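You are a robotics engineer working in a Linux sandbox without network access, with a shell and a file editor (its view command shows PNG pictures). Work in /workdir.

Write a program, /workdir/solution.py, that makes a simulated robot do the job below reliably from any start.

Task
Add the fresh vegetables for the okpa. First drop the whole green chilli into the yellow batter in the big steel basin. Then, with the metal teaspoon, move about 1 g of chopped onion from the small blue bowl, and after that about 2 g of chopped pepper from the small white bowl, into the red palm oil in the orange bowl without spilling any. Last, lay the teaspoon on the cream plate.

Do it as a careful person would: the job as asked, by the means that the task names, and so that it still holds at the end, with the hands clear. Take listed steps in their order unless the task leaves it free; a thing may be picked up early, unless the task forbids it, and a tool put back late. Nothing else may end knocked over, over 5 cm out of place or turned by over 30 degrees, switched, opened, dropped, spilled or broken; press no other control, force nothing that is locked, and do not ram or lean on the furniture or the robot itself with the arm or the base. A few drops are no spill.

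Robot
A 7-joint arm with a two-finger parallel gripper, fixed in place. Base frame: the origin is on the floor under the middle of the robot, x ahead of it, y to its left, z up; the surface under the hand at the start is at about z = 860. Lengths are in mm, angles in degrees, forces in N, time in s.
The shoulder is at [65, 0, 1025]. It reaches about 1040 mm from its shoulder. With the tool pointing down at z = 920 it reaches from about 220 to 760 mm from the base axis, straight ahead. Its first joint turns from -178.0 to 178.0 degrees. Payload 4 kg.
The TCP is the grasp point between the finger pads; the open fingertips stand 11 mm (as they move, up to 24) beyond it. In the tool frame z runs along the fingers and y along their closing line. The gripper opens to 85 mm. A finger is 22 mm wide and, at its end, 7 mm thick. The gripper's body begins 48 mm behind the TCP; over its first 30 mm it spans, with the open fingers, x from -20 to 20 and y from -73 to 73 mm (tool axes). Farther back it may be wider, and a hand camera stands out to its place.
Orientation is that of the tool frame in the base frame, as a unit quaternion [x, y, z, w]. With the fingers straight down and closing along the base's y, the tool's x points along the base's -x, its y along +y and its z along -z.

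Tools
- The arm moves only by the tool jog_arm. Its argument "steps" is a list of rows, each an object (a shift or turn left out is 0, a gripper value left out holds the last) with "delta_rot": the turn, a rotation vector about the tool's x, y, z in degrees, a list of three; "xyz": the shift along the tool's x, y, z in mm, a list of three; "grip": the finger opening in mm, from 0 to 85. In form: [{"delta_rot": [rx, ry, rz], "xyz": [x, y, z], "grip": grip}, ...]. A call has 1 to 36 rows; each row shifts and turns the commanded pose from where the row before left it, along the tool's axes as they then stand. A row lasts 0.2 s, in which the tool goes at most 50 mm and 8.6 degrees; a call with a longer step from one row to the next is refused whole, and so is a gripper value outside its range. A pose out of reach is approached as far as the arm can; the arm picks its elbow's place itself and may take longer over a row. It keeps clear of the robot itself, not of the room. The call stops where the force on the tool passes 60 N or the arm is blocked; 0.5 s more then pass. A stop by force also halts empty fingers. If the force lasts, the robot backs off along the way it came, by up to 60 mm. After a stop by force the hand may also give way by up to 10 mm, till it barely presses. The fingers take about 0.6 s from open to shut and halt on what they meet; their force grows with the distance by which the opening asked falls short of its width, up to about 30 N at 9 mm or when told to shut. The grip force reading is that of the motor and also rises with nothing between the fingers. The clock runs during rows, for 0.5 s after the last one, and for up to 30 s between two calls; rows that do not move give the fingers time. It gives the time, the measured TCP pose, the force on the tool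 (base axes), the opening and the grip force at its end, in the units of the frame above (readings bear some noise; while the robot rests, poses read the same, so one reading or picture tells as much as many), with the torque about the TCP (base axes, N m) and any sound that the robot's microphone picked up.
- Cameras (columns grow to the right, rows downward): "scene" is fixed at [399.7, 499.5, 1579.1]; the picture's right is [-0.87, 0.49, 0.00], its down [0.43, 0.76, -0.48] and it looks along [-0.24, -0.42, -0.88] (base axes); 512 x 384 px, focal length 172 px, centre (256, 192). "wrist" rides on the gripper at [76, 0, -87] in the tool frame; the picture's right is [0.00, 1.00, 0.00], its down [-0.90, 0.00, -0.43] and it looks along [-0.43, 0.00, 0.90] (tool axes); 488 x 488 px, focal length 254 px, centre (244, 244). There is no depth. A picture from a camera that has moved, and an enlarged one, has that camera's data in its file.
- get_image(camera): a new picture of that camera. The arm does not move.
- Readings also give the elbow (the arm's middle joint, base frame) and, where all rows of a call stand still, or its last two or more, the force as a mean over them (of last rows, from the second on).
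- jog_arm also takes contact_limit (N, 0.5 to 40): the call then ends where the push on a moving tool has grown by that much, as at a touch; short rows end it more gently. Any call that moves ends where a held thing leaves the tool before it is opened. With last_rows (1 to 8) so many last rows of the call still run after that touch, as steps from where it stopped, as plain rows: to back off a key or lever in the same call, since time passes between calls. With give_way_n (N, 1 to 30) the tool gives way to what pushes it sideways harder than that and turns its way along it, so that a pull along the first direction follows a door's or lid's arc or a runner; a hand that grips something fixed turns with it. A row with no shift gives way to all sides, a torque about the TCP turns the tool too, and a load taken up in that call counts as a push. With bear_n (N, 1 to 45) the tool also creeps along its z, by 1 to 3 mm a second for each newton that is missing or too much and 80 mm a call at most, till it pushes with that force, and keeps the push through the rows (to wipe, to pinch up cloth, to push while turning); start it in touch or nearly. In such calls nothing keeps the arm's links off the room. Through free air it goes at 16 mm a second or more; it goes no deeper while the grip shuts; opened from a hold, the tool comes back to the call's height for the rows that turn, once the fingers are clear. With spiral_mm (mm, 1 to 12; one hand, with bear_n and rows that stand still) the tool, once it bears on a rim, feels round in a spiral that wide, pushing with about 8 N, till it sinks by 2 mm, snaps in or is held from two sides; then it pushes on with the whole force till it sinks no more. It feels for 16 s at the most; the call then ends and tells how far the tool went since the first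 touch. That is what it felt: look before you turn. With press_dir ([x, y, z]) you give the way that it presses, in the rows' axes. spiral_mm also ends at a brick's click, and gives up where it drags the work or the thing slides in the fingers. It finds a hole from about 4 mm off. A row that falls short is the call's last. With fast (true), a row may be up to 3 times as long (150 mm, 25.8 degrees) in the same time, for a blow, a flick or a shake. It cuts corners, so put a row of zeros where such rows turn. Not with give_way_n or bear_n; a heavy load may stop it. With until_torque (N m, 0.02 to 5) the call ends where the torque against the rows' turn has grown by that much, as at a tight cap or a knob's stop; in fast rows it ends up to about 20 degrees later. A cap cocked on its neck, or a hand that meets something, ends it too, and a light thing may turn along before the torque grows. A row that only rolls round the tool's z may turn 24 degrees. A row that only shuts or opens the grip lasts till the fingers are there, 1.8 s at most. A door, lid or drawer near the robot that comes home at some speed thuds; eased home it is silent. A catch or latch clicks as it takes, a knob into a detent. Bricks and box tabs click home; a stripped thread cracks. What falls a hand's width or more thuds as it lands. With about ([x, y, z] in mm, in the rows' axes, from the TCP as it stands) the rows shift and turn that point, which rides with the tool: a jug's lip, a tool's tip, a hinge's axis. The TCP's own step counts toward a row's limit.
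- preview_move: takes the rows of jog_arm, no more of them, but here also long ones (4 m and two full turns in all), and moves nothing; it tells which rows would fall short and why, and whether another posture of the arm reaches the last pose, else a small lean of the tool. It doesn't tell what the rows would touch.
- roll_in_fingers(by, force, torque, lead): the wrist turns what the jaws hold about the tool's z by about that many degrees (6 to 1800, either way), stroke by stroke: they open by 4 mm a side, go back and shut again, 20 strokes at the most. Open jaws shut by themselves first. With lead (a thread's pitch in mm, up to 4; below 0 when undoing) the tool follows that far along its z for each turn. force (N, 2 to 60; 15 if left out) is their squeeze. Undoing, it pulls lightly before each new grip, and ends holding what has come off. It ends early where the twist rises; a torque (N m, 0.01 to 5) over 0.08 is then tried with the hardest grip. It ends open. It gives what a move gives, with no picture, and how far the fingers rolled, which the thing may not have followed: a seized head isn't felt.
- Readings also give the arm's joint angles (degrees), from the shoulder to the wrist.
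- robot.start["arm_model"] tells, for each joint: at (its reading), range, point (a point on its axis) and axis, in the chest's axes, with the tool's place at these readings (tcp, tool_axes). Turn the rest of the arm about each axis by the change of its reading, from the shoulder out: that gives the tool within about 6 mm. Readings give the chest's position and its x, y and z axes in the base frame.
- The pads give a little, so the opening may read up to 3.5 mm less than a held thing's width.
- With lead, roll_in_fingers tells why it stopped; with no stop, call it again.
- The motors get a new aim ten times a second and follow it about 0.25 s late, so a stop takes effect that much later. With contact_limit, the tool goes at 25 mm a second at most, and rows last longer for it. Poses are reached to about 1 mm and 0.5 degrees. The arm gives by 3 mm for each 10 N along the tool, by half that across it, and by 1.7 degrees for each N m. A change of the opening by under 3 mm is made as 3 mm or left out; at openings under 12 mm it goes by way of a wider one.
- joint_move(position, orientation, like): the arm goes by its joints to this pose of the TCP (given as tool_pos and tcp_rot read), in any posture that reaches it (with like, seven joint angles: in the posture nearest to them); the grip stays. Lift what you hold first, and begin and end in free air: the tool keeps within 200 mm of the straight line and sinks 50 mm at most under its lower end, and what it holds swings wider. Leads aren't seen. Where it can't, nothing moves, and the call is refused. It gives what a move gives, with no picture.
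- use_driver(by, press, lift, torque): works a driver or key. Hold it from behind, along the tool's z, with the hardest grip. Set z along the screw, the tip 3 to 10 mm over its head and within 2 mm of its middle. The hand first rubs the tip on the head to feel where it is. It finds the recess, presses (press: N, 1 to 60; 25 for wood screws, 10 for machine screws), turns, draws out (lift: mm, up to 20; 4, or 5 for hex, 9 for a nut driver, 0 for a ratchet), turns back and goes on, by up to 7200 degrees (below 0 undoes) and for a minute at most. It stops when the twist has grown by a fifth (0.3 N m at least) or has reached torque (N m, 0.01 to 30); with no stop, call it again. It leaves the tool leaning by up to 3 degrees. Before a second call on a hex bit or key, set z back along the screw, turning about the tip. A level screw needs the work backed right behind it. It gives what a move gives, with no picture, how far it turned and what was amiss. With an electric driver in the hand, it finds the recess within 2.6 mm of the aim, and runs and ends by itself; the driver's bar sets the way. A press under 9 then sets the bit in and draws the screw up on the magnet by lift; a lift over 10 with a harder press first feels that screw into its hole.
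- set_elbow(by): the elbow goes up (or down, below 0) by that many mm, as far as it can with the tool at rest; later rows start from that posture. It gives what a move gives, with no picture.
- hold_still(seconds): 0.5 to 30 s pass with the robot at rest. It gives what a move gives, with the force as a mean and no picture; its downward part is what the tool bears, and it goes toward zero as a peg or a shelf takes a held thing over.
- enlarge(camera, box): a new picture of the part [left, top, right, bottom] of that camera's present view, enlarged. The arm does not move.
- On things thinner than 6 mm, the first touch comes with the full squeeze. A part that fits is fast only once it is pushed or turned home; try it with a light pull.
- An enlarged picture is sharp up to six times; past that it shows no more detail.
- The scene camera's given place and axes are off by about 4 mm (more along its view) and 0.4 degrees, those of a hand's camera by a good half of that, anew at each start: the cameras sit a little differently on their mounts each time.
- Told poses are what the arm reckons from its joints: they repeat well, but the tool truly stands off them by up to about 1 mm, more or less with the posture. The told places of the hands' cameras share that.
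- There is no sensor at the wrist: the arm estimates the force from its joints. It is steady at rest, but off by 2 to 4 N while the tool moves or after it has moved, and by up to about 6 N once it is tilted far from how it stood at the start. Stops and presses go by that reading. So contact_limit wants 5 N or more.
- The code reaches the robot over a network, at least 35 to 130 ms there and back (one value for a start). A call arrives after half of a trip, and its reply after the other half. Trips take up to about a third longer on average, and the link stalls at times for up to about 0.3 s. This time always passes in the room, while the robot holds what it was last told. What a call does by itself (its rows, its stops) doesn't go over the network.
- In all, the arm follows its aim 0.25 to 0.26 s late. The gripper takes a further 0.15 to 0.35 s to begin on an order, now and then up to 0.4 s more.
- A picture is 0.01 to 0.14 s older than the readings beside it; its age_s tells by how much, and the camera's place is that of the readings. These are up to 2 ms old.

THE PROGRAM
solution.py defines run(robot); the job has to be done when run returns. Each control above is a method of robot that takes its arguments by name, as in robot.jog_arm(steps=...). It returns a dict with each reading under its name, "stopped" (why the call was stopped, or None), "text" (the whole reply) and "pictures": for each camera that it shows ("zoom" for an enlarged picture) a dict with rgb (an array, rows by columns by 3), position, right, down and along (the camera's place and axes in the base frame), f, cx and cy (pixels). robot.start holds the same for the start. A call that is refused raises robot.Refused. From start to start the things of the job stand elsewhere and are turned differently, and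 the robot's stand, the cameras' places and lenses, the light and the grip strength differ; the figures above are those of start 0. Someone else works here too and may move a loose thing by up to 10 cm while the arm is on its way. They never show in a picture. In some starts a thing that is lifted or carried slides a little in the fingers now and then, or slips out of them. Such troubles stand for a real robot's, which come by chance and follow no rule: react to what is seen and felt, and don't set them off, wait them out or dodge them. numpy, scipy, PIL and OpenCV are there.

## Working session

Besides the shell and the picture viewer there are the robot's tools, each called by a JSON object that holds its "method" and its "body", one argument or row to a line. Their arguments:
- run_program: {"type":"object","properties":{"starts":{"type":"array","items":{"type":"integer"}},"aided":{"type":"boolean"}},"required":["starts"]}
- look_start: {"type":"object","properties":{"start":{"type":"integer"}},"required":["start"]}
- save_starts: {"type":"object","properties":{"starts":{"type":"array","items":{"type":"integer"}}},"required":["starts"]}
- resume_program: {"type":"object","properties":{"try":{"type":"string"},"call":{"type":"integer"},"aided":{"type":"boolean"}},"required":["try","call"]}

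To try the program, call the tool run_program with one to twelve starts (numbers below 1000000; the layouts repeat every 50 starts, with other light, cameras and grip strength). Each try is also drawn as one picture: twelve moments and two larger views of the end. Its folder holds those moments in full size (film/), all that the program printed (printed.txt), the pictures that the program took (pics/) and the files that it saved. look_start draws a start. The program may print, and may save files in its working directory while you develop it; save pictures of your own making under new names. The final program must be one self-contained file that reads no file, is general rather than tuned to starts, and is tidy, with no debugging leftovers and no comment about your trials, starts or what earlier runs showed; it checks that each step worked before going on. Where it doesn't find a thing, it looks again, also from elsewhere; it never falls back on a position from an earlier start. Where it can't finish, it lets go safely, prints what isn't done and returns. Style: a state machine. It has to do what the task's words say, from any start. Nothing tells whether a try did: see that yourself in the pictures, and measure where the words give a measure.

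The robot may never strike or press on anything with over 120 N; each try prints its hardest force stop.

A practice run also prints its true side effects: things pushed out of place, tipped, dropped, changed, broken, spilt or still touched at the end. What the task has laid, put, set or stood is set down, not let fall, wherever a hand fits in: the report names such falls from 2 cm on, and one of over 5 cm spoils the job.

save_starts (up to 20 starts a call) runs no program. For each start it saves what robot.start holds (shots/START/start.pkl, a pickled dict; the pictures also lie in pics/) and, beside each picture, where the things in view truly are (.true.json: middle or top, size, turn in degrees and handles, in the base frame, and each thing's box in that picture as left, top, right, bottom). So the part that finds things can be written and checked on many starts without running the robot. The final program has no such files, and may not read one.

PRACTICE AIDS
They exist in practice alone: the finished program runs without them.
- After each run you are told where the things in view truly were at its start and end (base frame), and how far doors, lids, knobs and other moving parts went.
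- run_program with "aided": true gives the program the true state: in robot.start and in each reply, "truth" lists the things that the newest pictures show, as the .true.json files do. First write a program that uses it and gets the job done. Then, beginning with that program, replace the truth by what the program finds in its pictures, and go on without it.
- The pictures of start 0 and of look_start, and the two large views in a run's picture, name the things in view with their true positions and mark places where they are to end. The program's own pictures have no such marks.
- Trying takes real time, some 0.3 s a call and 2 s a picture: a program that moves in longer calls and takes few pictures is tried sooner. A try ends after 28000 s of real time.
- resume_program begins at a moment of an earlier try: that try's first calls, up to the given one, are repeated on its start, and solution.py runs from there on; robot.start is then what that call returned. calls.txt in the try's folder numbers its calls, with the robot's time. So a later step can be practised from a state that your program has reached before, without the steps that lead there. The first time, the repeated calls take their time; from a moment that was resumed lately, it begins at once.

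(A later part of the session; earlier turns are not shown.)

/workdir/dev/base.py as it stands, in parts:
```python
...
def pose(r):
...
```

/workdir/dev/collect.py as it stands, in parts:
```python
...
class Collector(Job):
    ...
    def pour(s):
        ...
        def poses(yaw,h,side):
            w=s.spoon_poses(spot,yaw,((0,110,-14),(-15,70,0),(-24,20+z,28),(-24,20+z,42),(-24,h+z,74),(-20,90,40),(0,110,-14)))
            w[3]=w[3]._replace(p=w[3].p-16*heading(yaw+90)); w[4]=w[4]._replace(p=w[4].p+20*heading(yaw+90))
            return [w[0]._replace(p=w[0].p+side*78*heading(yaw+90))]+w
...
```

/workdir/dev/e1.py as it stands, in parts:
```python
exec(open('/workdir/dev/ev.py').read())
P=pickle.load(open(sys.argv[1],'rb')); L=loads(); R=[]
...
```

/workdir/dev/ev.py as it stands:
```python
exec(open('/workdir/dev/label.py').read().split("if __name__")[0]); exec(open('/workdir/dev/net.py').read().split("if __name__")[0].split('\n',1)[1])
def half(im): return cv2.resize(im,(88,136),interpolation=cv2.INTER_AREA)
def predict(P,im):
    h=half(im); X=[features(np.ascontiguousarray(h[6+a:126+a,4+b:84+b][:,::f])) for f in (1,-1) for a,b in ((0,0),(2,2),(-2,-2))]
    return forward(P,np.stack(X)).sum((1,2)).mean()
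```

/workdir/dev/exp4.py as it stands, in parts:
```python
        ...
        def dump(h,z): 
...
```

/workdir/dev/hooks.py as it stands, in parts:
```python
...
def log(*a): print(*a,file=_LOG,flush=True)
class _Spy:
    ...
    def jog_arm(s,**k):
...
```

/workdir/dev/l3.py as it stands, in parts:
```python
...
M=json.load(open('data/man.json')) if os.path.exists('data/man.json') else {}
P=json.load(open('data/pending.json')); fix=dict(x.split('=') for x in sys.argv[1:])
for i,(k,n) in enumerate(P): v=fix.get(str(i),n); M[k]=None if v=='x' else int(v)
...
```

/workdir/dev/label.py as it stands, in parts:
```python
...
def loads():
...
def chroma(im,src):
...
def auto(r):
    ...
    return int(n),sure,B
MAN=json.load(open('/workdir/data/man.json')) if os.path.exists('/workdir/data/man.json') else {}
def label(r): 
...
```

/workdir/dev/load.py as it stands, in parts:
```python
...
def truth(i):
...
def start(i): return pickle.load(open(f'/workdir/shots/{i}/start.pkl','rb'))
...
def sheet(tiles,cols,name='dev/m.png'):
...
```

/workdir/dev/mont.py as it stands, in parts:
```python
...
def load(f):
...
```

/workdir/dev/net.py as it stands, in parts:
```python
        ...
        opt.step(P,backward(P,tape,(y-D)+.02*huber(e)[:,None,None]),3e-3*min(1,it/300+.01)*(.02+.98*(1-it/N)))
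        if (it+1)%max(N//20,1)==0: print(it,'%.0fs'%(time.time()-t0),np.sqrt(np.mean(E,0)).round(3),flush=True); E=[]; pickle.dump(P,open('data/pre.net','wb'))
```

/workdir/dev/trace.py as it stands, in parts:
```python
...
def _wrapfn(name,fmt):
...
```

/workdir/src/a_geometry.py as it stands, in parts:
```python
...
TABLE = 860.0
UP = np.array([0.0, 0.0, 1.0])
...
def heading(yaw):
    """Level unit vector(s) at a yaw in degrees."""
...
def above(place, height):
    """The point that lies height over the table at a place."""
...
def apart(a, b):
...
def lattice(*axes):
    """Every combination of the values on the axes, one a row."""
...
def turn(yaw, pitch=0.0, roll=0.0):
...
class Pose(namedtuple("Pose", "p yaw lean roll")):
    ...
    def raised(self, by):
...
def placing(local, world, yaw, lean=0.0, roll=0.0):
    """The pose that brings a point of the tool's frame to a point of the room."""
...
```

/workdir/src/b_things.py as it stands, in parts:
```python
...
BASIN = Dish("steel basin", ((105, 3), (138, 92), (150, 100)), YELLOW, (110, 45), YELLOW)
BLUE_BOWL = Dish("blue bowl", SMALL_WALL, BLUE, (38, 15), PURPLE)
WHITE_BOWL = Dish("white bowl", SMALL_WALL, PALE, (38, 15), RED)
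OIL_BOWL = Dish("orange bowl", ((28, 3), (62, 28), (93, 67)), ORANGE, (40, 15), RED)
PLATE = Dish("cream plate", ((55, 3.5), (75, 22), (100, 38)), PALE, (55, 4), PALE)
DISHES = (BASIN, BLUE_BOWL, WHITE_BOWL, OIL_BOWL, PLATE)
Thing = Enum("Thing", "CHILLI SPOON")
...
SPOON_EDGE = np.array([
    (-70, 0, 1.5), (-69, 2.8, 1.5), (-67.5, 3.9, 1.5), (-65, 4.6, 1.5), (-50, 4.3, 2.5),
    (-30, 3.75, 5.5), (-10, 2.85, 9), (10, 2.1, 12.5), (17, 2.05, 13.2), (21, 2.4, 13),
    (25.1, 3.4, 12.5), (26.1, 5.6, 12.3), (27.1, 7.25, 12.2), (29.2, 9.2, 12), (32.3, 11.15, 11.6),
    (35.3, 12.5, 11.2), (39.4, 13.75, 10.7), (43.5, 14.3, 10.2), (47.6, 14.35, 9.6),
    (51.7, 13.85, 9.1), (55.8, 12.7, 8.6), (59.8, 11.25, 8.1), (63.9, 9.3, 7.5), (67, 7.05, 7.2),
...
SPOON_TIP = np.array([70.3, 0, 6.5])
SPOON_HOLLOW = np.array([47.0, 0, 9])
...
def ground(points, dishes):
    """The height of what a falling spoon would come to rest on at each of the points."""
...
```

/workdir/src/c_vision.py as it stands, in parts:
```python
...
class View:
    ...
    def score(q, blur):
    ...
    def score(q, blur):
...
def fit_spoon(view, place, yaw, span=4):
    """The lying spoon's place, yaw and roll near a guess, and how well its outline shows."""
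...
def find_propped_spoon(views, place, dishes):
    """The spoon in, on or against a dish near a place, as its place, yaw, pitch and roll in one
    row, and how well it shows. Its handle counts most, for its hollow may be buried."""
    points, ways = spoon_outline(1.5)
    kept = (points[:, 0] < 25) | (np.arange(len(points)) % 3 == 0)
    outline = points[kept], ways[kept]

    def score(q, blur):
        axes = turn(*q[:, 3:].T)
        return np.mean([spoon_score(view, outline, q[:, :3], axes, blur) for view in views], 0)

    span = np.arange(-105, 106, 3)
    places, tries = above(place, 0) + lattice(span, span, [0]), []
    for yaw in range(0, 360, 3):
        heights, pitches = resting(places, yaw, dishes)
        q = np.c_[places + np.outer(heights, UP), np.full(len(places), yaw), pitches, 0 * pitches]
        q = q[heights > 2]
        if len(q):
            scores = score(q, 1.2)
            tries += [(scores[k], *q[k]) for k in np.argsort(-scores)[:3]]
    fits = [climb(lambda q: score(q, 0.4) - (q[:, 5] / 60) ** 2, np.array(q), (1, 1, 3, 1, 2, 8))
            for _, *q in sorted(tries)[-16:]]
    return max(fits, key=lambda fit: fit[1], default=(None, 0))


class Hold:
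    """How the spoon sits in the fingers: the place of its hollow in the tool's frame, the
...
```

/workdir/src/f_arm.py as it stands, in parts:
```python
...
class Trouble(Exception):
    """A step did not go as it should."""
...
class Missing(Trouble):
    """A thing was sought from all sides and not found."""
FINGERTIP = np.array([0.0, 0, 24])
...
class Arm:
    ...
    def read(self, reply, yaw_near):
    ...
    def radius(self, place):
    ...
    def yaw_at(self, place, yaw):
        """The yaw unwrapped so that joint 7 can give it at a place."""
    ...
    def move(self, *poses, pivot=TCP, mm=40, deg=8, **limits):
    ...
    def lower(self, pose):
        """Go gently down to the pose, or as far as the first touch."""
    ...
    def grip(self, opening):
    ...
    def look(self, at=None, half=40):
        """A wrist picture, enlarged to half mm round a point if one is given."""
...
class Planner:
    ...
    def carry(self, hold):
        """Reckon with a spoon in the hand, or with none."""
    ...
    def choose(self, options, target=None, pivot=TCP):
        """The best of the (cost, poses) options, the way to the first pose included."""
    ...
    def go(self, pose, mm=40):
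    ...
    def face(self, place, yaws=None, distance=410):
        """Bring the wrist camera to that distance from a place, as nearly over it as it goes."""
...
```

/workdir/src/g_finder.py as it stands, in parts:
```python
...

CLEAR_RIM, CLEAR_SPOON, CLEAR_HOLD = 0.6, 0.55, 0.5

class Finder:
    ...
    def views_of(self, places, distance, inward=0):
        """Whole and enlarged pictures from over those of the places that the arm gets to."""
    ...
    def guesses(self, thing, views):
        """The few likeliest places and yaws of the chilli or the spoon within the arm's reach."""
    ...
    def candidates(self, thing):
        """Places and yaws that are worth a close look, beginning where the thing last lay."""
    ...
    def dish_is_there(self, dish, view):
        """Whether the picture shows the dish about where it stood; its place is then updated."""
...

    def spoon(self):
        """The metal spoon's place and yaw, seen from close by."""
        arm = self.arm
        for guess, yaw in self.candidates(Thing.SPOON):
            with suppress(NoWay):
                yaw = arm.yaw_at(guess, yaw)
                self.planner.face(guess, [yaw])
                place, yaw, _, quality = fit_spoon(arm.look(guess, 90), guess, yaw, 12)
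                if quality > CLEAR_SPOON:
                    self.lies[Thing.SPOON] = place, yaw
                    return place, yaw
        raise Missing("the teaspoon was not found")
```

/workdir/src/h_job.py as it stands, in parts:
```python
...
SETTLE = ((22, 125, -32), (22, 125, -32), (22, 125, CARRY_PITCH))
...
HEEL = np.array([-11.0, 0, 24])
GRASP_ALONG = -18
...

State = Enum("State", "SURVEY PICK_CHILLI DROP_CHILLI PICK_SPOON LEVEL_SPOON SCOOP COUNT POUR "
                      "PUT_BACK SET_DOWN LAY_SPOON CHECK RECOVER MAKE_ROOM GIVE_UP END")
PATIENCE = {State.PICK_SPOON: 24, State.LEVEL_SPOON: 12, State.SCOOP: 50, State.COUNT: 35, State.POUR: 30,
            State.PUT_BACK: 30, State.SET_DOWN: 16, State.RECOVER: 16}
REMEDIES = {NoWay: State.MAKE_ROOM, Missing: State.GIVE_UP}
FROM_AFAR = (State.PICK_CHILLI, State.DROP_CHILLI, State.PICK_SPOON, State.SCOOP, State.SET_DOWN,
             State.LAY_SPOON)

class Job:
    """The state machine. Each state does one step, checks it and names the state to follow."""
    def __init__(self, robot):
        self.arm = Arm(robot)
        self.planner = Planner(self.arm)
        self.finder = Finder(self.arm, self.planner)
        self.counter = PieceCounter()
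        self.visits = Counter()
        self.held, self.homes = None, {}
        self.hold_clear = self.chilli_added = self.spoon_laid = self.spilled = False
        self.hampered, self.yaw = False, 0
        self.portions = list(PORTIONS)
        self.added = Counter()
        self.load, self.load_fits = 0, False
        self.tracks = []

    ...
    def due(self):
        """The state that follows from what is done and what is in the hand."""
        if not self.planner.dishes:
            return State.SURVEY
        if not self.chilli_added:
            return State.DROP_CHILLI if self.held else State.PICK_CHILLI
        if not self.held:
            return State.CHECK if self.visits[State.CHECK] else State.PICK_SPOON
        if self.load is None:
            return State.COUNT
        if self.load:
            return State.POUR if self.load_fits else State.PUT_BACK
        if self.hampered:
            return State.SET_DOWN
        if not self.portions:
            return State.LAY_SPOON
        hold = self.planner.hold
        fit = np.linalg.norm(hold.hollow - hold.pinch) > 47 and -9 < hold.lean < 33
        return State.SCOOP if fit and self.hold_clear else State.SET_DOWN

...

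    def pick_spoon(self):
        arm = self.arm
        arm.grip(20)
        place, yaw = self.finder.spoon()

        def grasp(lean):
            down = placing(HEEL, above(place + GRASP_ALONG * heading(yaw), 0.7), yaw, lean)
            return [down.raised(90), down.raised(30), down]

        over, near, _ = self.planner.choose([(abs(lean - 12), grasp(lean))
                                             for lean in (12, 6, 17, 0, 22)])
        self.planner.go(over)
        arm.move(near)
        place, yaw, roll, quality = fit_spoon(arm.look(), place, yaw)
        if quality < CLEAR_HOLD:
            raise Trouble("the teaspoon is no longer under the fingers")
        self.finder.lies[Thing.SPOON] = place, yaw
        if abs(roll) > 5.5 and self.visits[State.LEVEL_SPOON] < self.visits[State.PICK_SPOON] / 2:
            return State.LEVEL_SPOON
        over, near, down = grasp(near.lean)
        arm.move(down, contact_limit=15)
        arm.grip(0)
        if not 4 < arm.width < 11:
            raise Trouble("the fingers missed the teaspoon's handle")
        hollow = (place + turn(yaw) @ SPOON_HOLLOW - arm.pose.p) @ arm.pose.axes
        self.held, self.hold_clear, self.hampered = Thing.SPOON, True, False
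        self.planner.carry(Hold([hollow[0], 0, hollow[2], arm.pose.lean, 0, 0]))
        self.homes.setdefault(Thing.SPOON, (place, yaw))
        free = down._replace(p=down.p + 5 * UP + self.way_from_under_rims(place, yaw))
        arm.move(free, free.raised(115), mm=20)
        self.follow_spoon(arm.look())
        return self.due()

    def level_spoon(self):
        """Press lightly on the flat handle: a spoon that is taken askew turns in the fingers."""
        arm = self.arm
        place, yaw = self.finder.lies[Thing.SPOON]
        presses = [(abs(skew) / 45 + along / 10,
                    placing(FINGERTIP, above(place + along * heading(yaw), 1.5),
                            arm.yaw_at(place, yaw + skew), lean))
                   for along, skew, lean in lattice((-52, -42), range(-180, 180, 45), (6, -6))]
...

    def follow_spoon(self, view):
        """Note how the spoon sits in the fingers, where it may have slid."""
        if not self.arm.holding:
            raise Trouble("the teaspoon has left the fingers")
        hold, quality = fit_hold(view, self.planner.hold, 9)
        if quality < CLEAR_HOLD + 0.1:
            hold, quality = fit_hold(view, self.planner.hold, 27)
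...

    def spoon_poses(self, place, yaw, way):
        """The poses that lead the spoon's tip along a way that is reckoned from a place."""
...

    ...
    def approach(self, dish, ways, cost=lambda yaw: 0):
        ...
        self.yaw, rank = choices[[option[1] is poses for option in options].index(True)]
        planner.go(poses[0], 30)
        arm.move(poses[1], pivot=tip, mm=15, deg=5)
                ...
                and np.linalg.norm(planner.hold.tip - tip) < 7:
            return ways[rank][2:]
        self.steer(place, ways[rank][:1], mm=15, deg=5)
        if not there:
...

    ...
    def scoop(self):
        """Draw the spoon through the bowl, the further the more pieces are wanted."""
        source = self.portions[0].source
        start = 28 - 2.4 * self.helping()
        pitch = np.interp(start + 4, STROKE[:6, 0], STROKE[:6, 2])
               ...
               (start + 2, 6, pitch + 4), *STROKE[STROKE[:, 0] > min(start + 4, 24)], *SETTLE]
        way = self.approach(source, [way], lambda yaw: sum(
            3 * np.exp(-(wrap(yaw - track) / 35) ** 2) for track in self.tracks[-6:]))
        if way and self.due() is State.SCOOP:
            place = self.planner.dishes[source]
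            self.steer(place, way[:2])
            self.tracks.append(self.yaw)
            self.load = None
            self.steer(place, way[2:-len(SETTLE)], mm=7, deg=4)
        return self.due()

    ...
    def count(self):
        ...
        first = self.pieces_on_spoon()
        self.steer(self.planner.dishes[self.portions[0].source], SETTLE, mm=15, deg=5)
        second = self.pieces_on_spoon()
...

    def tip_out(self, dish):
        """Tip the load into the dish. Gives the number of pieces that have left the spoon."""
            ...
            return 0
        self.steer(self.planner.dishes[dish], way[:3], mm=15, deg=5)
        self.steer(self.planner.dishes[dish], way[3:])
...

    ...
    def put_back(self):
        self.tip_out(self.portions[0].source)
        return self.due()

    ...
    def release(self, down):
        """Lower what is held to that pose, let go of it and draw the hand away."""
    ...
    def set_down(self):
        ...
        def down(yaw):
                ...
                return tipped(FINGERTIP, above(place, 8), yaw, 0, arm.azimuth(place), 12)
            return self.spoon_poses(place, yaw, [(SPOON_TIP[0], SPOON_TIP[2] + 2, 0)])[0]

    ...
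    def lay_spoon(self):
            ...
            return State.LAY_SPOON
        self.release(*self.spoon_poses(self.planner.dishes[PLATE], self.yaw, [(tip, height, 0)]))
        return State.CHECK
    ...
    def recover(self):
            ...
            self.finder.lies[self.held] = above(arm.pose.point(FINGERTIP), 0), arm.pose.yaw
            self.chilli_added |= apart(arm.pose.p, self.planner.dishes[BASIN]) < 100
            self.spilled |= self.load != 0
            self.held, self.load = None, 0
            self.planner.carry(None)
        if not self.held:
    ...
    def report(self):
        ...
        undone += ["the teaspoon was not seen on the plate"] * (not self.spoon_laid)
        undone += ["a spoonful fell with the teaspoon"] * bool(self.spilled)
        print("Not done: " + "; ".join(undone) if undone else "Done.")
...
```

```bash
cd /workdir; python - <<'E'
p='src/g_finder.py'; s=open(p).read()
a=s.index('    def spoon(self):')
s=s[:a]+'''    def spoon_lies_near(self, guess, yaw):
        """Whether a close look shows the spoon flat on the table there; its lie is then noted."""
        with suppress(NoWay):
            yaw = self.arm.yaw_at(guess, yaw)
            self.planner.face(guess, [yaw])
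            place, yaw, _, quality = fit_spoon(self.arm.look(guess, 90), guess, yaw, 12)
            if quality > CLEAR_SPOON and all(apart(place, middle) > dish.wall[0][0]
                                             for dish, middle in self.planner.dishes.items()):
                self.lies[Thing.SPOON] = place, yaw
                return True
        return False

    def spoon(self):
        """The metal spoon's place and yaw on the table, seen from close by."""
        if any(self.spoon_lies_near(*guess) for guess in self.candidates(Thing.SPOON)):
            return self.lies[Thing.SPOON]
        raise Missing("the teaspoon was not found")

    def propped_spoon(self):
        """The place, yaw and pitch of a spoon that has fallen onto a dish, or None."""
        place, yaw = self.lies[Thing.SPOON]
        if self.spoon_lies_near(place, yaw):
            return None
        side = 80 * heading(self.arm.azimuth(place) + 90)
        views = self.views_of([place - side, place + side], 350)
        for dish in DISHES:
            any(self.dish_is_there(dish, view) for view in views[::2])
        q, quality = find_propped_spoon(views[1::2], place, self.planner.dishes)
        if quality < CLEAR_PROP or (q[2] < TABLE + 2.5 and abs(q[4]) < 4):
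            return None
        return q[:3], q[3], q[4]
'''
s=s.replace("CLEAR_RIM, CLEAR_SPOON, CLEAR_HOLD = 0.6, 0.55, 0.5","CLEAR_RIM, CLEAR_SPOON, CLEAR_HOLD, CLEAR_PROP = 0.6, 0.55, 0.5, 0.38")
open(p,'w').write(s)

p='src/c_vision.py'; s=open(p).read()
s=s.replace('''    span = np.arange(-105, 106, 3)
    places, tries = above(place, 0) + lattice(span, span, [0]), []
    for yaw in range(0, 360, 3):''','''    span = np.arange(-112, 113, 3.5)
    places, tries = above(place, 0) + lattice(span, span, [0]), []
    for yaw in range(0, 360 * bool(views), 4):''')
s=s.replace("scores = score(q, 1.2)","scores = score(q, 1.4)")
open(p,'w').write(s)

p='src/h_job.py'; s=open(p).read()
s=s.replace('''State = Enum("State", "SURVEY PICK_CHILLI DROP_CHILLI PICK_SPOON LEVEL_SPOON SCOOP COUNT POUR "
                      "PUT_BACK SET_DOWN LAY_SPOON CHECK RECOVER MAKE_ROOM GIVE_UP END")''','''State = Enum("State", """SURVEY PICK_CHILLI DROP_CHILLI PICK_SPOON NUDGE_SPOON FETCH_SPOON
    SCOOP COUNT POUR PUT_BACK SET_DOWN LAY_SPOON CHECK RECOVER MAKE_ROOM GIVE_UP END""")''')
s=s.replace("State.LEVEL_SPOON: 12","State.NUDGE_SPOON: 16")
s=s.replace('''State.SET_DOWN,
             State.LAY_SPOON)''','''State.SET_DOWN,
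             State.LAY_SPOON, State.FETCH_SPOON)''')
s=s.replace('''        self.hampered, self.yaw = False, 0
''','''        self.hampered = self.spoon_fell = False
        self.yaw = self.tilt = 0
        self.source = None
''')
s=s.replace('''        if not self.held:
            return State.CHECK if self.visits[State.CHECK] else State.PICK_SPOON
''','''        if self.spoon_fell:
            return State.FETCH_SPOON
        if not self.held:
            return State.CHECK if self.visits[State.CHECK] else State.PICK_SPOON
''')
a=s.index('    def pick_spoon(self):'); b=s.index('    def follow_spoon(self, view):')
s=s[:a]+'''    def pick_spoon(self):
        arm = self.arm
        arm.grip(20)
        place, yaw = self.finder.spoon()
        may_nudge = self.visits[State.NUDGE_SPOON] < 0.6 * self.visits[State.PICK_SPOON]
        if may_nudge and self.way_into_the_open(place, yaw, 0).any():
            return State.NUDGE_SPOON

        def grasp(lean):
            down = placing(HEEL, above(place + GRASP_ALONG * heading(yaw), 0.7), yaw, lean)
            return [down.raised(90), down.raised(30), down]

        over, near, _ = self.planner.choose([(abs(lean - 12), grasp(lean))
                                             for lean in (12, 6, 17, 0, 22)])
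        self.planner.go(over)
        arm.move(near)
        place, yaw, roll, quality = fit_spoon(arm.look(), place, yaw)
        if quality < CLEAR_HOLD:
            raise Trouble("the teaspoon is no longer under the fingers")
        self.finder.lies[Thing.SPOON] = place, yaw
        if may_nudge and abs(roll) > 5.5:
            arm.move(over)
            return State.NUDGE_SPOON
        self.homes.setdefault(Thing.SPOON, (place, yaw))
        self.close_on_spoon(grasp(near.lean)[-1], place, yaw)
        self.hampered = False
        return self.lift_spoon()

    def fetch_spoon(self):
        """Take a spoon that has fallen onto a dish wherever its handle is free."""
        arm, dishes = self.arm, self.planner.dishes
        arm.grip(22)
        found = self.finder.propped_spoon()
        if found is None:
            self.spoon_fell = False
            return State.PICK_SPOON
        place, yaw, pitch = found
        options = []
        for along, lean in lattice(range(-58, 3, 5), range(-12, 49, 12)):
            height = np.interp(along, SPOON_EDGE[:, 0], SPOON_EDGE[:, 2]) - 9
            heel = place + turn(yaw, pitch) @ (along, 0, height)
            lift = max(TABLE + 1 + ground(heel, dishes) - heel[2], 0)
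            down = placing(HEEL, heel + lift * UP, arm.yaw_at(place, yaw), lean - pitch)
            if lift < 6:
                options.append((lift + abs(along - GRASP_ALONG) / 20 + abs(lean - 12) / 8,
                                [down.raised(100), down.raised(30), down]))
        over, near, down = self.planner.choose(options)
        self.planner.go(over)
        arm.move(near)
        self.close_on_spoon(down, place, yaw, pitch)
        self.spoon_fell, self.hampered = False, True
        for dish in (BLUE_BOWL, WHITE_BOWL, OIL_BOWL):
            if apart(place + SPOON_HOLLOW[0] * heading(yaw), dishes[dish]) < dish.wall[-1][0]:
                self.source, self.load, self.load_fits = dish, 1, False
        return self.lift_spoon()

    def close_on_spoon(self, down, place, yaw, pitch=0):
        arm = self.arm
        arm.move(down, contact_limit=15)
        arm.grip(0)
        if not (arm.holding and arm.width < 11):
            raise Trouble("the fingers missed the teaspoon's handle")
        hollow = (place + turn(yaw, pitch) @ SPOON_HOLLOW - arm.pose.p) @ arm.pose.axes
        self.held = Thing.SPOON
        self.planner.carry(Hold([hollow[0], 0, hollow[2], arm.pose.lean + pitch, 0, 0]))

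    def lift_spoon(self):
        self.arm.move(self.arm.pose.raised(120), mm=20)
        self.follow_spoon(self.arm.look())
        return self.due()

    def nudge_spoon(self):
        """Press the handle flat, for a spoon that is taken askew turns in the fingers, and slide
        the spoon from any dish that is in the hand's way."""
        arm = self.arm
        place, yaw = self.finder.lies[Thing.SPOON]
        shift = self.way_into_the_open(place, yaw, 8)
        options = []
        for along, skew, lean in lattice((-52, -42), range(-180, 180, 45), (6, -6, 24, -24)):
            down = placing(FINGERTIP, above(place + along * heading(yaw), 1.5),
                           arm.yaw_at(place, yaw + skew), lean)
            cost = along / 10 + abs(lean) / 3 + abs(skew) / 45 + abs(down.yaw - arm.pose.yaw) / 90
            options.append((cost, [down.raised(120), down.raised(14), down]))
        over, near, down = self.planner.choose(options)
        arm.grip(0)
        self.planner.go(over)
        arm.move(near)
        arm.lower(down)
        if shift.any():
            arm.move(down._replace(p=down.p + shift), mm=6)
        self.finder.lies[Thing.SPOON] = place + shift, yaw
        arm.move(arm.pose.raised(14), arm.pose.raised(120), mm=25)
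        return State.PICK_SPOON

    def way_into_the_open(self, place, yaw, spare):
        """The least shift that brings the lying spoon from under the rims and gives the hand
        room beside its handle. A shift toward the robot, where the table ends, counts more."""
        span = np.arange(-80, 81, 8)
        shifts = lattice(span, span, [0])
        points = (place + shifts)[:, None] + np.outer((GRASP_ALONG, -65, 25, 65), heading(yaw))
        lack = sum(np.maximum(rim + spare + np.array([0.9 * top, 8, 8, 8]) - apart(points, at), 0)
                   for dish, at in self.planner.dishes.items() for rim, top in dish.wall[-1:])
        inward = np.maximum(self.arm.radius(place) - self.arm.radius(place + shifts), 0)
        return shifts[np.argmin(4 * lack.sum(1) + np.linalg.norm(shifts, axis=1) + inward)]

'''+s[b:]
a=s.index('    def spoon_poses(self'); b=s.index('        planner.go(poses[0], 30)')
s=s[:a]+'''    def spoon_poses(self, place, way, yaw, tilt=0):
        """The poses that lead the spoon's tip along a way that is reckoned from a place."""
        hold = self.planner.hold
        return [placing(hold.tip, above(place + along * heading(yaw), height), yaw,
                        hold.lean - pitch, tilt) for along, height, pitch in way]

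    def steer(self, dish, way, **pace):
        poses = self.spoon_poses(self.planner.dishes[dish], way, self.yaw, self.tilt)
        self.arm.move(*poses, pivot=self.planner.hold.tip, **pace)

    def approach(self, dish, ways, cost=lambda yaw: 0):
        """Choose a side and one of the ways, which are in order of liking, and go along its
        first two marks. Gives the rest of it, or None if dish or spoon are not as planned.
        A far dish is reached with the hand tilted outward."""
        arm, planner = self.arm, self.planner
        place, tip = planner.dishes[dish], planner.hold.tip
        azimuth, options, choices = arm.azimuth(place), [], []
        tilts = (0, 8, 16, 24) if arm.radius(place) > 590 else (0,)
        for twist, tilt, rank in lattice(range(-160, 161, 10), tilts, range(len(ways))):
            choices.append((ways[int(rank)], azimuth + twist, -tilt * np.sign(twist)))
            options.append((cost(azimuth + twist) + rank + tilt / 3
                            + abs(azimuth + twist - arm.pose.yaw) / 200,
                            self.spoon_poses(place, *choices[-1])))
        poses = planner.choose(options, place, tip)
        way, self.yaw, self.tilt = choices[[option[1] is poses for option in options].index(True)]
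'''+s[b:]
s=s.replace('''            return ways[rank][2:]
        self.steer(place, ways[rank][:1], mm=15, deg=5)''','''            return way[2:]
        self.steer(dish, way[:1], mm=15, deg=5)''')
s=s.replace('''        source = self.portions[0].source
''','''        self.source = self.portions[0].source
''')
s=s.replace("way = self.approach(source, [way]","way = self.approach(self.source, [way]")
s=s.replace('''            place = self.planner.dishes[source]
            self.steer(place, way[:2])''','''            self.steer(self.source, way[:2])''')
s=s.replace("self.steer(place, way[2:-len(SETTLE)]","self.steer(self.source, way[2:-len(SETTLE)]")
s=s.replace("self.steer(self.planner.dishes[self.portions[0].source], SETTLE","self.steer(self.source, SETTLE")
s=s.replace("self.steer(self.planner.dishes[dish], ","self.steer(dish, ")
s=s.replace("self.tip_out(self.portions[0].source)","self.tip_out(self.source)")
s=s.replace("self.spoon_poses(place, yaw, [(SPOON_TIP[0], SPOON_TIP[2] + 2, 0)])[0]","self.spoon_poses(place, [(SPOON_TIP[0], SPOON_TIP[2] + 2, 0)], yaw)[0]")
s=s.replace("self.release(*self.spoon_poses(self.planner.dishes[PLATE], self.yaw, [(tip, height, 0)]))","""self.release(*self.spoon_poses(self.planner.dishes[PLATE], [(tip, height, 0)], self.yaw,
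                                       self.tilt))""")
s=s.replace('''            self.spilled |= self.load != 0
''','''            self.spoon_fell = self.held is Thing.SPOON
''')
s=s.replace("self.spoon_laid = self.spilled = False","self.spoon_laid = self.load_fell = False")
s=s.replace('''            self.held, self.load = None, 0
''','''            self.load_fell |= self.load != 0 and apart(arm.pose.p, self.planner.dishes[self.source]) > 90
            self.held, self.load = None, 0
''')
s=s.replace("bool(self.spilled)","bool(self.load_fell)")
s=s.replace("self.chilli_added |= apart(arm.pose.p, self.planner.dishes[BASIN]) < 100","self.chilli_added |= apart(arm.pose.p, self.planner.dishes[BASIN]) < 100")
open(p,'w').write(s)

p='dev/collect.py'; s=open(p).read()
s=s.replace("w=s.spoon_poses(spot,yaw,((0,110,-14),(-15,70,0),(-24,20+z,28),(-24,20+z,42),(-24,h+z,74),(-20,90,40),(0,110,-14)))","w=s.spoon_poses(spot,((0,110,-14),(-15,70,0),(-24,20+z,28),(-24,20+z,42),(-24,h+z,74),(-20,90,40),(0,110,-14)),yaw)")
open(p,'w').write(s)
E
cat > dev/drop.py <<'E'
# drop tests: let the spoon go over or beside a dish, then let the job get it back
class Dropper(Job):
    N=5
    def __init__(s,robot):
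        super().__init__(robot); s.rng=np.random.default_rng(int(abs(robot.start['pictures']['scene']['position'][0])*100)+SEED); s.k=0
    def survey(s):
        Job.survey(s); s.chilli_added=True; return s.due()
    def scoop(s):
        a=s.arm; P=s.planner
        if s.k>=s.N: s.portions=[]; return s.due()
        dish=DROPS[s.rng.integers(len(DROPS))]; place=P.dishes[dish]; rim=dish.wall[-1][0]
        off=s.rng.uniform(-rim-15,rim+50); side=s.rng.normal(0,18); az=a.azimuth(place)
        opts=[(s.rng.random(),s.spoon_poses(place+side*heading(y+90),[(off,115,0)],y)) for y in az+np.arange(-70,71,10)]
        p,=P.choose(opts,place); P.go(p,30); s.k+=1; log('DROP',dish.name,'%.0f %.0f'%(off,side))
        SPY.jog_arm(steps=[{'grip':20}]*2); a.grip(0); raise Trouble('drop %s %.0f %.0f'%(dish.name,off,side))
    def report(s): print(s.k,s.spoon_laid)
DROPS=[BLUE_BOWL,BLUE_BOWL,WHITE_BOWL,WHITE_BOWL,OIL_BOWL,PLATE]; SEED=0
PATIENCE[State.FETCH_SPOON]=20
def run(robot):
    global SPY
    SPY=_Spy(robot); np.set_printoptions(suppress=True); j=Dropper(SPY); _pk.dump(tuple(j.arm.mount),open('mount.pkl','wb')); j.run()
E
cat >> dev/trace.py <<'E'
_wrapfn('find_propped_spoon',lambda r,a:'%s q%.2f'%(None if r[0] is None else r[0].round(),r[1])+(' true %s %s %s'%tuple(SPY.truth['teaspoon'][k] for k in ('centre','yaw','tilt')) if 'teaspoon' in SPY.truth else ''))
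E
python dev/v5.py; dev/build.sh dev/hooks.py dev/trace.py dev/drop.py
```

```text
[290.3 -50.8 902.4  48.4  34.5  -1.4] 0.61 [293. -48. 908.] [294.0, -46.0, 909.0] 49.0 32 10.7s
[ 393. -213.  885.  359.  -29.   -2.] 0.1646963651343892
[500.8 -26.4 892.4 322.4  30.6  -1.9] 0.57 [504. -28. 898.] [503.0, -28.0, 900.0] -38.0 31 13.7s
[ 588. -220.  913.  293.   14.    0.] 0.24014340772950712
1433 solution.py
```

{"method": "run_program", "body": {
  "starts": [25,3,9],
  "aided": true
}}

```text
start 25: the program ran to its end; ended at 891 s after 610 calls; force stops 0; side effects: none; picture: runs/037_start25/film.png
truly, at the start (base frame, mm): chilli pepper middle [194.0, 633.0, 866.0], turned 144.0 degrees; steel basin middle [601.0, 561.0, 910.0], turned -45.0 degrees; teaspoon middle [298.0, 268.0, 867.0], turned 49.0 degrees; blue bowl middle [187.0, 403.0, 884.0], turned 134.0 degrees; orange bowl middle [374.0, 151.0, 893.0], turned -42.0 degrees; white bowl middle [285.0, 497.0, 884.0], turned 38.0 degrees; cream plate middle [570.0, -21.0, 879.0], turned 139.0 degrees
truly, at the end (base frame, mm): chilli pepper middle [194.0, 633.0, 866.0], turned 144.0 degrees; steel basin middle [601.0, 561.0, 910.0], turned -45.0 degrees; teaspoon middle [287.0, 286.0, 868.0], turned 47.0 degrees; blue bowl middle [186.0, 390.0, 884.0], turned 134.0 degrees; orange bowl middle [375.0, 149.0, 893.0], turned -42.0 degrees; white bowl middle [278.0, 500.0, 884.0], turned 50.0 degrees; cream plate middle [570.0, -21.0, 879.0], turned 139.0 degrees; wooden stirring stick middle [-36.0, 643.0, 866.0], turned -45.0 degrees; okpa tin middle [28.0, 834.0, 891.0], turned -45.0 degrees; small green bowl middle [275.0, 785.0, 878.0], turned -45.0 degrees
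truly, parts that move: blender speed dial turns from 0 (shut) to 80 (open) degrees: 0 at the start, 0 to 0 on the way, 0 at the end
SCOOP: drop white bowl 87 24
FETCH_SPOON: the fingers missed the teaspoon's handle
FETCH_SPOON: no clear way was found
FETCH_SPOON: no clear way was found
PICK_SPOON: stopped in row 7: the held thing left the tool; the commanded pose is now the measured one
SCOOP: drop cream plate -2 37
SCOOP: drop white bowl 98 34
FETCH_SPOON: the fingers missed the teaspoon's handle
SET_DOWN: stopped in row 4: the held thing left the tool; the commanded pose is now the measured one
PICK_SPOON: the teaspoon is no longer under the fingers
PICK_SPOON: the teaspoon is no longer under the fingers
SCOOP: drop white bowl -2 5
SCOOP: drop blue bowl 56 0
PICK_SPOON: the teaspoon was not found
5 False

start 3: the program ran to its end; ended at 563 s after 415 calls; force stops 0; side effects: teaspoon was dropped, not set down; teaspoon was let fall 5 cm into its place; picture: runs/037_start3/film.png
truly, at the start (base frame, mm): chilli pepper middle [305.0, 367.0, 866.0], turned -62.0 degrees; steel basin middle [672.0, 491.0, 910.0], turned -45.0 degrees; teaspoon middle [515.0, 8.0, 867.0], turned -125.0 degrees; blue bowl middle [262.0, 533.0, 884.0], turned 135.0 degrees; orange bowl middle [594.0, 184.0, 893.0], turned -45.0 degrees; white bowl middle [421.0, 289.0, 884.0], turned 43.0 degrees; cream plate middle [677.0, -109.0, 879.0], turned 150.0 degrees
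truly, at the end (base frame, mm): chilli pepper middle [305.0, 367.0, 866.0], turned -62.0 degrees; steel basin middle [672.0, 491.0, 910.0], turned -45.0 degrees; teaspoon middle [481.0, 278.0, 867.0], turned -74.0 degrees; blue bowl middle [262.0, 533.0, 884.0], turned 135.0 degrees; orange bowl middle [594.0, 184.0, 893.0], turned -45.0 degrees; white bowl middle [418.0, 284.0, 884.0], turned 42.0 degrees; cream plate middle [676.0, -108.0, 879.0], turned 149.0 degrees
truly, parts that move: left counter cupboard door turns from 0 (shut) to 108 (open) degrees: 0 at the start, 0 to 0 on the way, 0 at the end; top counter drawer slides from 0 (shut) to 475 (open) mm: 0 at the start, 0 to 0 on the way, 0 at the end
PICK_SPOON: the teaspoon is no longer under the fingers
SCOOP: drop cream plate 84 -17
SCOOP: drop white bowl -69 -37
SCOOP: drop white bowl 58 -3
SCOOP: drop white bowl -39 4
SCOOP: drop white bowl 98 -3
FETCH_SPOON: the fingers missed the teaspoon's handle
FETCH_SPOON: no clear way was found
NUDGE_SPOON: no clear way was found
NUDGE_SPOON: no clear way was found
NUDGE_SPOON: no clear way was found
NUDGE_SPOON: no clear way was found
NUDGE_SPOON: no clear way was found
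NUDGE_SPOON: no clear way was found
NUDGE_SPOON: no clear way was found
PICK_SPOON: no clear way was found
5 False

start 9: the program ran to its end; ended at 479 s after 343 calls; force stops 0; side effects: teaspoon on the floor; picture: runs/037_start9/film.png
truly, at the start (base frame, mm): chilli pepper middle [253.0, 620.0, 866.0], turned 111.0 degrees; steel basin middle [601.0, 561.0, 910.0], turned -45.0 degrees; teaspoon middle [313.0, 298.0, 867.0], turned -28.0 degrees; blue bowl middle [143.0, 386.0, 884.0], turned -114.0 degrees; orange bowl middle [523.0, 255.0, 893.0], turned -45.0 degrees; white bowl middle [328.0, 475.0, 884.0], turned -103.0 degrees; cream plate middle [644.0, -20.0, 879.0], turned 39.0 degrees
truly, at the end (base frame, mm): chilli pepper middle [253.0, 620.0, 866.0], turned 111.0 degrees; steel basin middle [601.0, 561.0, 910.0], turned -45.0 degrees; blue bowl middle [142.0, 388.0, 884.0], turned -114.0 degrees; orange bowl middle [523.0, 255.0, 893.0], turned -45.0 degrees; white bowl middle [328.0, 475.0, 884.0], turned -103.0 degrees; cream plate middle [644.0, -20.0, 879.0], turned 39.0 degrees; small green bowl middle [275.0, 785.0, 878.0], turned -45.0 degrees
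truly, parts that move: top counter drawer slides from 0 (shut) to 475 (open) mm: 0 at the start, 0 to 0 on the way, 0 at the end; second counter drawer slides from 0 (shut) to 475 (open) mm: 0 at the start, 0 to 0 on the way, 0 at the end; kitchen scale tare button slides from 0 (shut) to 2 (open) mm: -0 at the start, -0 to -0 on the way, -0 at the end
SCOOP: drop blue bowl -10 -13
SCOOP: drop white bowl -1 2
FETCH_SPOON: no clear way was found
SCOOP: drop cream plate 149 17
SCOOP: drop blue bowl -60 4
PICK_SPOON: the teaspoon was not found
4 False
```

```bash
cd /workdir; for s in 25 3 9; do echo "== $s"; grep -E "^DROP |find_propped|^FETCH|^NUDGE|^SET_D|^PUT_B|^MAKE|fit_spoon.*q0.[0-5]" runs/037_start$s/log.txt | sed 's/ load.*//; s/find_propped_spoon/prop/; s/\. / /g; s/\.0//g; s/  */ /g' | tr '\n' '|' | sed 's/DROP/\nDROP/g' | cut -c1-520; echo; done
```

```text
== 25
 fit_spoon r12 q0.48 err [-163.3 -89.8 -7 ] tilt 0| fit_spoon r-12 q0.41 err [-167.3 -2.8 -7 ] tilt 0| fit_spoon r-13 q0.38 err [-270.4 301.3 -7 ] tilt 0| fit_spoon r-11 q0.39 err [-276.9 307.9 -7 ] tilt 0| fit_spoon r-6 q0.21 err [-238.4 -7.1 -7 ] tilt 0| fit_spoon r-13 q0.27 err [-291.3 -8.6 -7 ] tilt 0| fit_spoon r-14 q0.22 err [-165.9 -2.7 -7 ] tilt 0| fit_spoon r2 q0.37 err [-169.9 132.8 -7 ] tilt 0| fit_spoon r-2 q0.46 err [-55.6 98.4 -7 ] tilt 0| fit_spoon r-12 q0.45 err [-236.5 -21.6 -7 ] tilt 0| fit_spoon 
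DROP white bowl 87 24|FETCH_SPOON| fit_spoon r-7 q0.11 err [25.1 34 -7 ] tilt 0| prop [251 436 893 112 -27 0.] q0.47 true [238, 438, 867] 121 0|FETCH_SPOON| fit_spoon r-9 q0.12 err [20.3 31.8 -7 ] tilt 5| prop [250 438 891 106 -23 1.] q0.39 true [240, 440, 867] 114 5|MAKE_ROOM|FETCH_SPOON| fit_spoon r-9 q0.11 err [21.2 31.4 -7 ] tilt 5| prop [251 438 894 105 -25 -0.] q0.38 true [240, 440, 867] 114 5|MAKE_ROOM|FETCH_SPOON| fit_spoon r-11 q0.11 err [23.9 31.5 -7 ] tilt 5| prop [251 438 890 105 -23 -3.] q0.37 true [24
DROP cream plate -2 37|FETCH_SPOON| fit_spoon r3 q0.48 err [ -0.9 6.2 -33 ] tilt 24| prop [580 64 890 289 23 2.] q0.51 true [580, 62, 893] -71 24|SET_DOWN|
DROP white bowl 98 34|FETCH_SPOON| fit_spoon r-13 q0.17 err [ 36.9 -13.9 -7 ] tilt 18| prop [211 516 875 94 14 5.] q0.45 true [206, 517, 867] 90 18|FETCH_SPOON| fit_spoon r8 q0.15 err [59.1 -6.8 -7 ] tilt 13| prop [187 527 868 95 20 3.] q0.38 true [188, 517, 867] 92 13|SET_DOWN|FETCH_SPOON| fit_spoon r-5 q0.17 err [-26.3 -5.2 -8 ] tilt 176| prop [233 195 887 144 28 -0.] q0.28 true [298, 288, 868] -4 176| fit_spoon r-6 q0.17 err [-24.9 -6.5 -8 ] tilt 176| fit_spoon r0 q0.54 err [-4.4 0.2 -8 ] tilt 176| fit_spoon r-1
DROP white bowl -2 5|
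DROP blue bowl 56 0|FETCH_SPOON| fit_spoon r5 q0.25 err [-33 -40.2 -41 ] tilt 155| prop [211 414 881 47 -30 -2.] q0.50 true [202, 407, 901] 43 155|SET_DOWN| fit_spoon r-10 q0.48 err [ 0.4 -1.8 -8 ] tilt 176| fit_spoon r7 q0.57 err [-0.3 -0.1 -8 ] tilt 176| fit_spoon r-11 q0.38 err [ -53.2 -241.1 -8 ] tilt 176| fit_spoon r-8 q0.35 err [150.9 -53.6 -8 ] tilt 176| fit_spoon r-5 q0.36 err [ 125.7 -251 -8 ] tilt 176| fit_spoon r12 q0.58 err [-0.7 0.5 -8 ] tilt 176| fit_spoon r16 q0.29 err [ 15.1 -218.8 -8 ] tilt 176| fi

== 3
 fit_spoon r-1 q0.59 err [-2.7 1 -7 ] tilt 0| fit_spoon r10 q0.38 err [ 281.4 -199.1 -7 ] tilt 0| fit_spoon r7 q0.33 err [ -9.2 -10.7 -7 ] tilt 0| fit_spoon r-4 q0.39 err [-5.3 -3.9 -7 ] tilt 0| fit_spoon r-1 q0.27 err [ 84.6 -132.7 -7 ] tilt 0| fit_spoon r-8 q0.22 err [ 69.8 -179.8 -7 ] tilt 0| fit_spoon r2 q0.56 err [-0.6 -2.9 -7 ] tilt 0| fit_spoon r9 q0.49 err [ 49.6 268 -7 ] tilt 0| fit_spoon r-7 q0.47 err [103.3 278.8 -7 ] tilt 0| fit_spoon r11 q0.42 err [-22.1 155.7 -7 ] tilt 0| fit_spoon r-10 q0.29 err [-18
DROP cream plate 84 -17|FETCH_SPOON| fit_spoon r1 q0.58 err [ -1 -0.9 -16 ] tilt 5| prop [ 674 -120 870 314 -5 -1.] q0.52 true [675, -119, 876] -45 5|SET_DOWN|
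DROP white bowl -69 -37|FETCH_SPOON| fit_spoon r10 q0.24 err [ 6.1 11.6 -7 ] tilt 7| prop [426 226 881 141 -22 -1.] q0.30 true [343, 127, 867] 37 7| fit_spoon r8 q0.24 err [ 6.9 11.7 -7 ] tilt 7| fit_spoon r8 q0.50 err [368.3 3.2 -7 ] tilt 7| fit_spoon r-9 q0.41 err [215.9 164.8 -7 ] tilt 7| fit_spoon r-1 q0.45 err [237.8 -22.1 -7 ] tilt 7| fit_spoon r7 q0.31 err [110.3 103.8 -7 ] tilt 7| fit_spoon r-3 q0.34 err [199.5 6.4 -7 ] tilt 7| fit_spoon r-3 q0.31 err [-330.8 120.9 -7 ] tilt 7| fit_spoon r12 q0.33 err [-303
DROP white bowl 58 -3|FETCH_SPOON| fit_spoon r-2 q0.58 err [ -1.7 -1.4 -41 ] tilt 23| prop [394 278 897 12 24 -3.] q0.71 true [397, 280, 901] 12 23|PUT_BACK|SET_DOWN|
DROP white bowl -39 4|FETCH_SPOON|NUDGE_SPOON|NUDGE_SPOON|NUDGE_SPOON|
DROP white bowl 98 -3|FETCH_SPOON| fit_spoon r-9 q0.15 err [-56.2 0.1 -7 ] tilt 18| prop [494 291 874 287 -9 -1.] q0.49 true [501, 284, 867] -71 18|FETCH_SPOON| fit_spoon r-4 q0.15 err [-35.9 -12.6 -7 ] tilt 5| prop [481 279 867 288 -7 -6.] q0.53 true [481, 278, 867] -74 5|MAKE_ROOM|FETCH_SPOON| fit_spoon r0 q0.11 err [-37.7 -10.6 -7 ] tilt 5| prop [482 279 857 288 3 -6.] q0.57 true [481, 278, 867] -74 5| fit_spoon r8 q0.16 err [-37.2 -11.3 -7 ] tilt 5| fit_spoon r-8 q0.46 err [ 225.3 -139.5 -7 ] tilt 5| fit_spoon 

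== 9
 fit_spoon r-10 q0.59 err [ 472.4 -495.1 -7 ] tilt 0| fit_spoon r9 q0.38 err [ 223.1 -113.1 -7 ] tilt 0| fit_spoon r13 q0.35 err [ 422.4 -417.2 -7 ] tilt 0| fit_spoon r-9 q0.27 err [ 248.3 -274.5 -7 ] tilt 0| fit_spoon r-5 q0.32 err [ 31.6 -231.7 -7 ] tilt 0| fit_spoon r-7 q0.26 err [ 227 -328.1 -7 ] tilt 0| fit_spoon r-12 q0.33 err [ 40.2 -235.5 -7 ] tilt 0| fit_spoon r11 q0.37 err [444.8 233.6 -7 ] tilt 0| fit_spoon r-14 q0.55 err [472.3 287 -7 ] tilt 0| fit_spoon r-4 q0.48 err [243.4 64.1 -7 ] tilt 0| fit_spoon 
DROP blue bowl -10 -13|FETCH_SPOON| fit_spoon r-8 q0.20 err [ -0.5 -41.1 -43 ] tilt 26| prop [133 347 897 64 25 -2.] q0.57 true [134, 350, 903] 64 26|PUT_BACK|SET_DOWN|NUDGE_SPOON|
DROP white bowl -1 2|FETCH_SPOON| fit_spoon r3 q0.48 err [ 0.1 -3.1 -51 ] tilt 31| prop [382 503 890 290 -24 0.] q0.41 true [314, 412, 911] 80 31|MAKE_ROOM|FETCH_SPOON| fit_spoon r4 q0.48 err [ -0.8 -3.4 -51 ] tilt 31| prop [314 409 906 80 31 -1.] q0.63 true [314, 412, 911] 80 31|PUT_BACK|SET_DOWN|
DROP cream plate 149 17|FETCH_SPOON| fit_spoon r2 q0.21 err [ -7.1 12.2 -37 ] tilt 32| prop [722 -75 893 304 31 -1.] q0.54 true [723, -77, 897] -57 32|SET_DOWN|
DROP blue bowl -60 4|FETCH_SPOON| fit_spoon r4 q0.17 err [ 256.1 -131.4 852 ] tilt 176| prop [ 61 399 887 352 -24 1.] q0.28 true [-260, 467, 8] 66 176| fit_spoon r0 q0.15 err [ 256 -131 852.] tilt 176| fit_spoon r11 q0.41 err [308.3 88.1 852 ] tilt 176| fit_spoon r-5 q0.38 err [ 299.4 -413.5 852 ] tilt 176| fit_spoon r9 q0.32 err [ 311 -375.5 852 ] tilt 176| fit_spoon r11 q0.42 err [ 285 -221.8 852 ] tilt 176| fit_spoon r9 q0.32 err [ 333.8 -216.8 852 ] tilt 176| fit_spoon r15 q0.31 err [ 285.4 -222.2 852 ] tilt 17
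```

```bash
cd /workdir; python - <<'E'
p='src/g_finder.py'; s=open(p).read()
a=s.index('    def propped_spoon(self):')
s=s[:a]+'''    def propped_spoon(self):
        """The place, yaw and pitch of a fallen spoon, if it has come to rest on a dish."""
        place, yaw = self.lies[Thing.SPOON]
        if self.spoon_lies_near(place, yaw):
            return None
        for side in 80 * heading(self.arm.azimuth(place) + np.array([90, 0])):
            views = self.views_of([place - side, place + side], 350)
            for dish in DISHES:
                any(self.dish_is_there(dish, view) for view in views[::2])
            if any(self.spoon_lies_near(*guess) for guess in self.guesses(Thing.SPOON, views)):
                return None
            q, quality = find_propped_spoon(views[1::2], place, self.planner.dishes)
            if quality > CLEAR_PROP and (q[2] > TABLE + 2.5 or abs(q[4]) > 4):
                return q[:3], q[3], q[4]
        return None
'''
s=s.replace("0.6, 0.55, 0.5, 0.38","0.6, 0.55, 0.5, 0.45")
open(p,'w').write(s)
E
python dev/label.py; cat > dev/l2.py <<'E'
exec(open('/workdir/dev/ev.py').read())
P=pickle.load(open(sys.argv[2] if len(sys.argv)>2 else 'data/pre.net','rb'))
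L=[r for r in loads() if r['id'] not in MAN]; sel=[]; T=[]; Z=154
for r in L:
    n,sure,B=auto(r); p=np.mean([predict(P,v['img']) for v in r['views']])
    if sure and abs(p-n)<.45+.12*n: MAN[r['id']]=n
    else: sel.append((r,p))
json.dump(MAN,open('data/man.json','w')); print(len(L),len(sel)); sel=sel[:int(sys.argv[1])]
for i,(r,p) in enumerate(sel):
    n,sure,B=auto(r); im=r['B'].astype(np.float32); a=chroma(r['A'],r['src'])
    im=np.clip(255*(im/max(np.percentile(im,99),150))**.85,0,255).astype(np.uint8)
    big=[b for b in B if b[0]>20]
    for ar,c,s in B:
        if ar>8: cv2.rectangle(im,(s[0]-4,s[1]-4),(s[0]+s[2]+4,s[1]+s[3]+4),(0,255,0) if ar>26 else (0,255,255),1)
    if big:
        Q=np.array([b[1] for b in big]); c=(Q.min(0)+Q.max(0))/2; h=max((Q.max(0)-Q.min(0)).max()/2+40,70)
    else: c,h=np.array([180,198]),190
    im=cv2.resize(cv2.getRectSubPix(im,(int(2*h),)*2,tuple(map(float,c))),(Z,Z),interpolation=cv2.INTER_AREA)[...,::-1].copy()
    v=[cv2.resize(x['img'][20:250,18:158],(94,Z),interpolation=cv2.INTER_AREA)[...,::-1] for x in (r['views'][0],r['views'][-1])]
    im=np.hstack(v+[im])
    cv2.putText(im,'%d'%i,(2,14),0,.5,(255,255,255),2); cv2.putText(im,str(n),(im.shape[1]-26,18),0,.65,(0,255,255),2); im[-2:]=im[:,-2:]=255; T.append(im)
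sheet(T,4); json.dump([(r['id'],auto(r)[0]) for r,p in sel],open('data/pending.json','w'))
E
python dev/l2.py 32
```

```text
onion [  7  10   0   5   2   4  15  81 151  57  12   3   1   3   4   6   7  11   5   1   0]
pepper [ 15   8   4   5   2   3  18  91 165  53  11   0   3   3  14   7  19  12   9   2   1]
295 78
295 224
```

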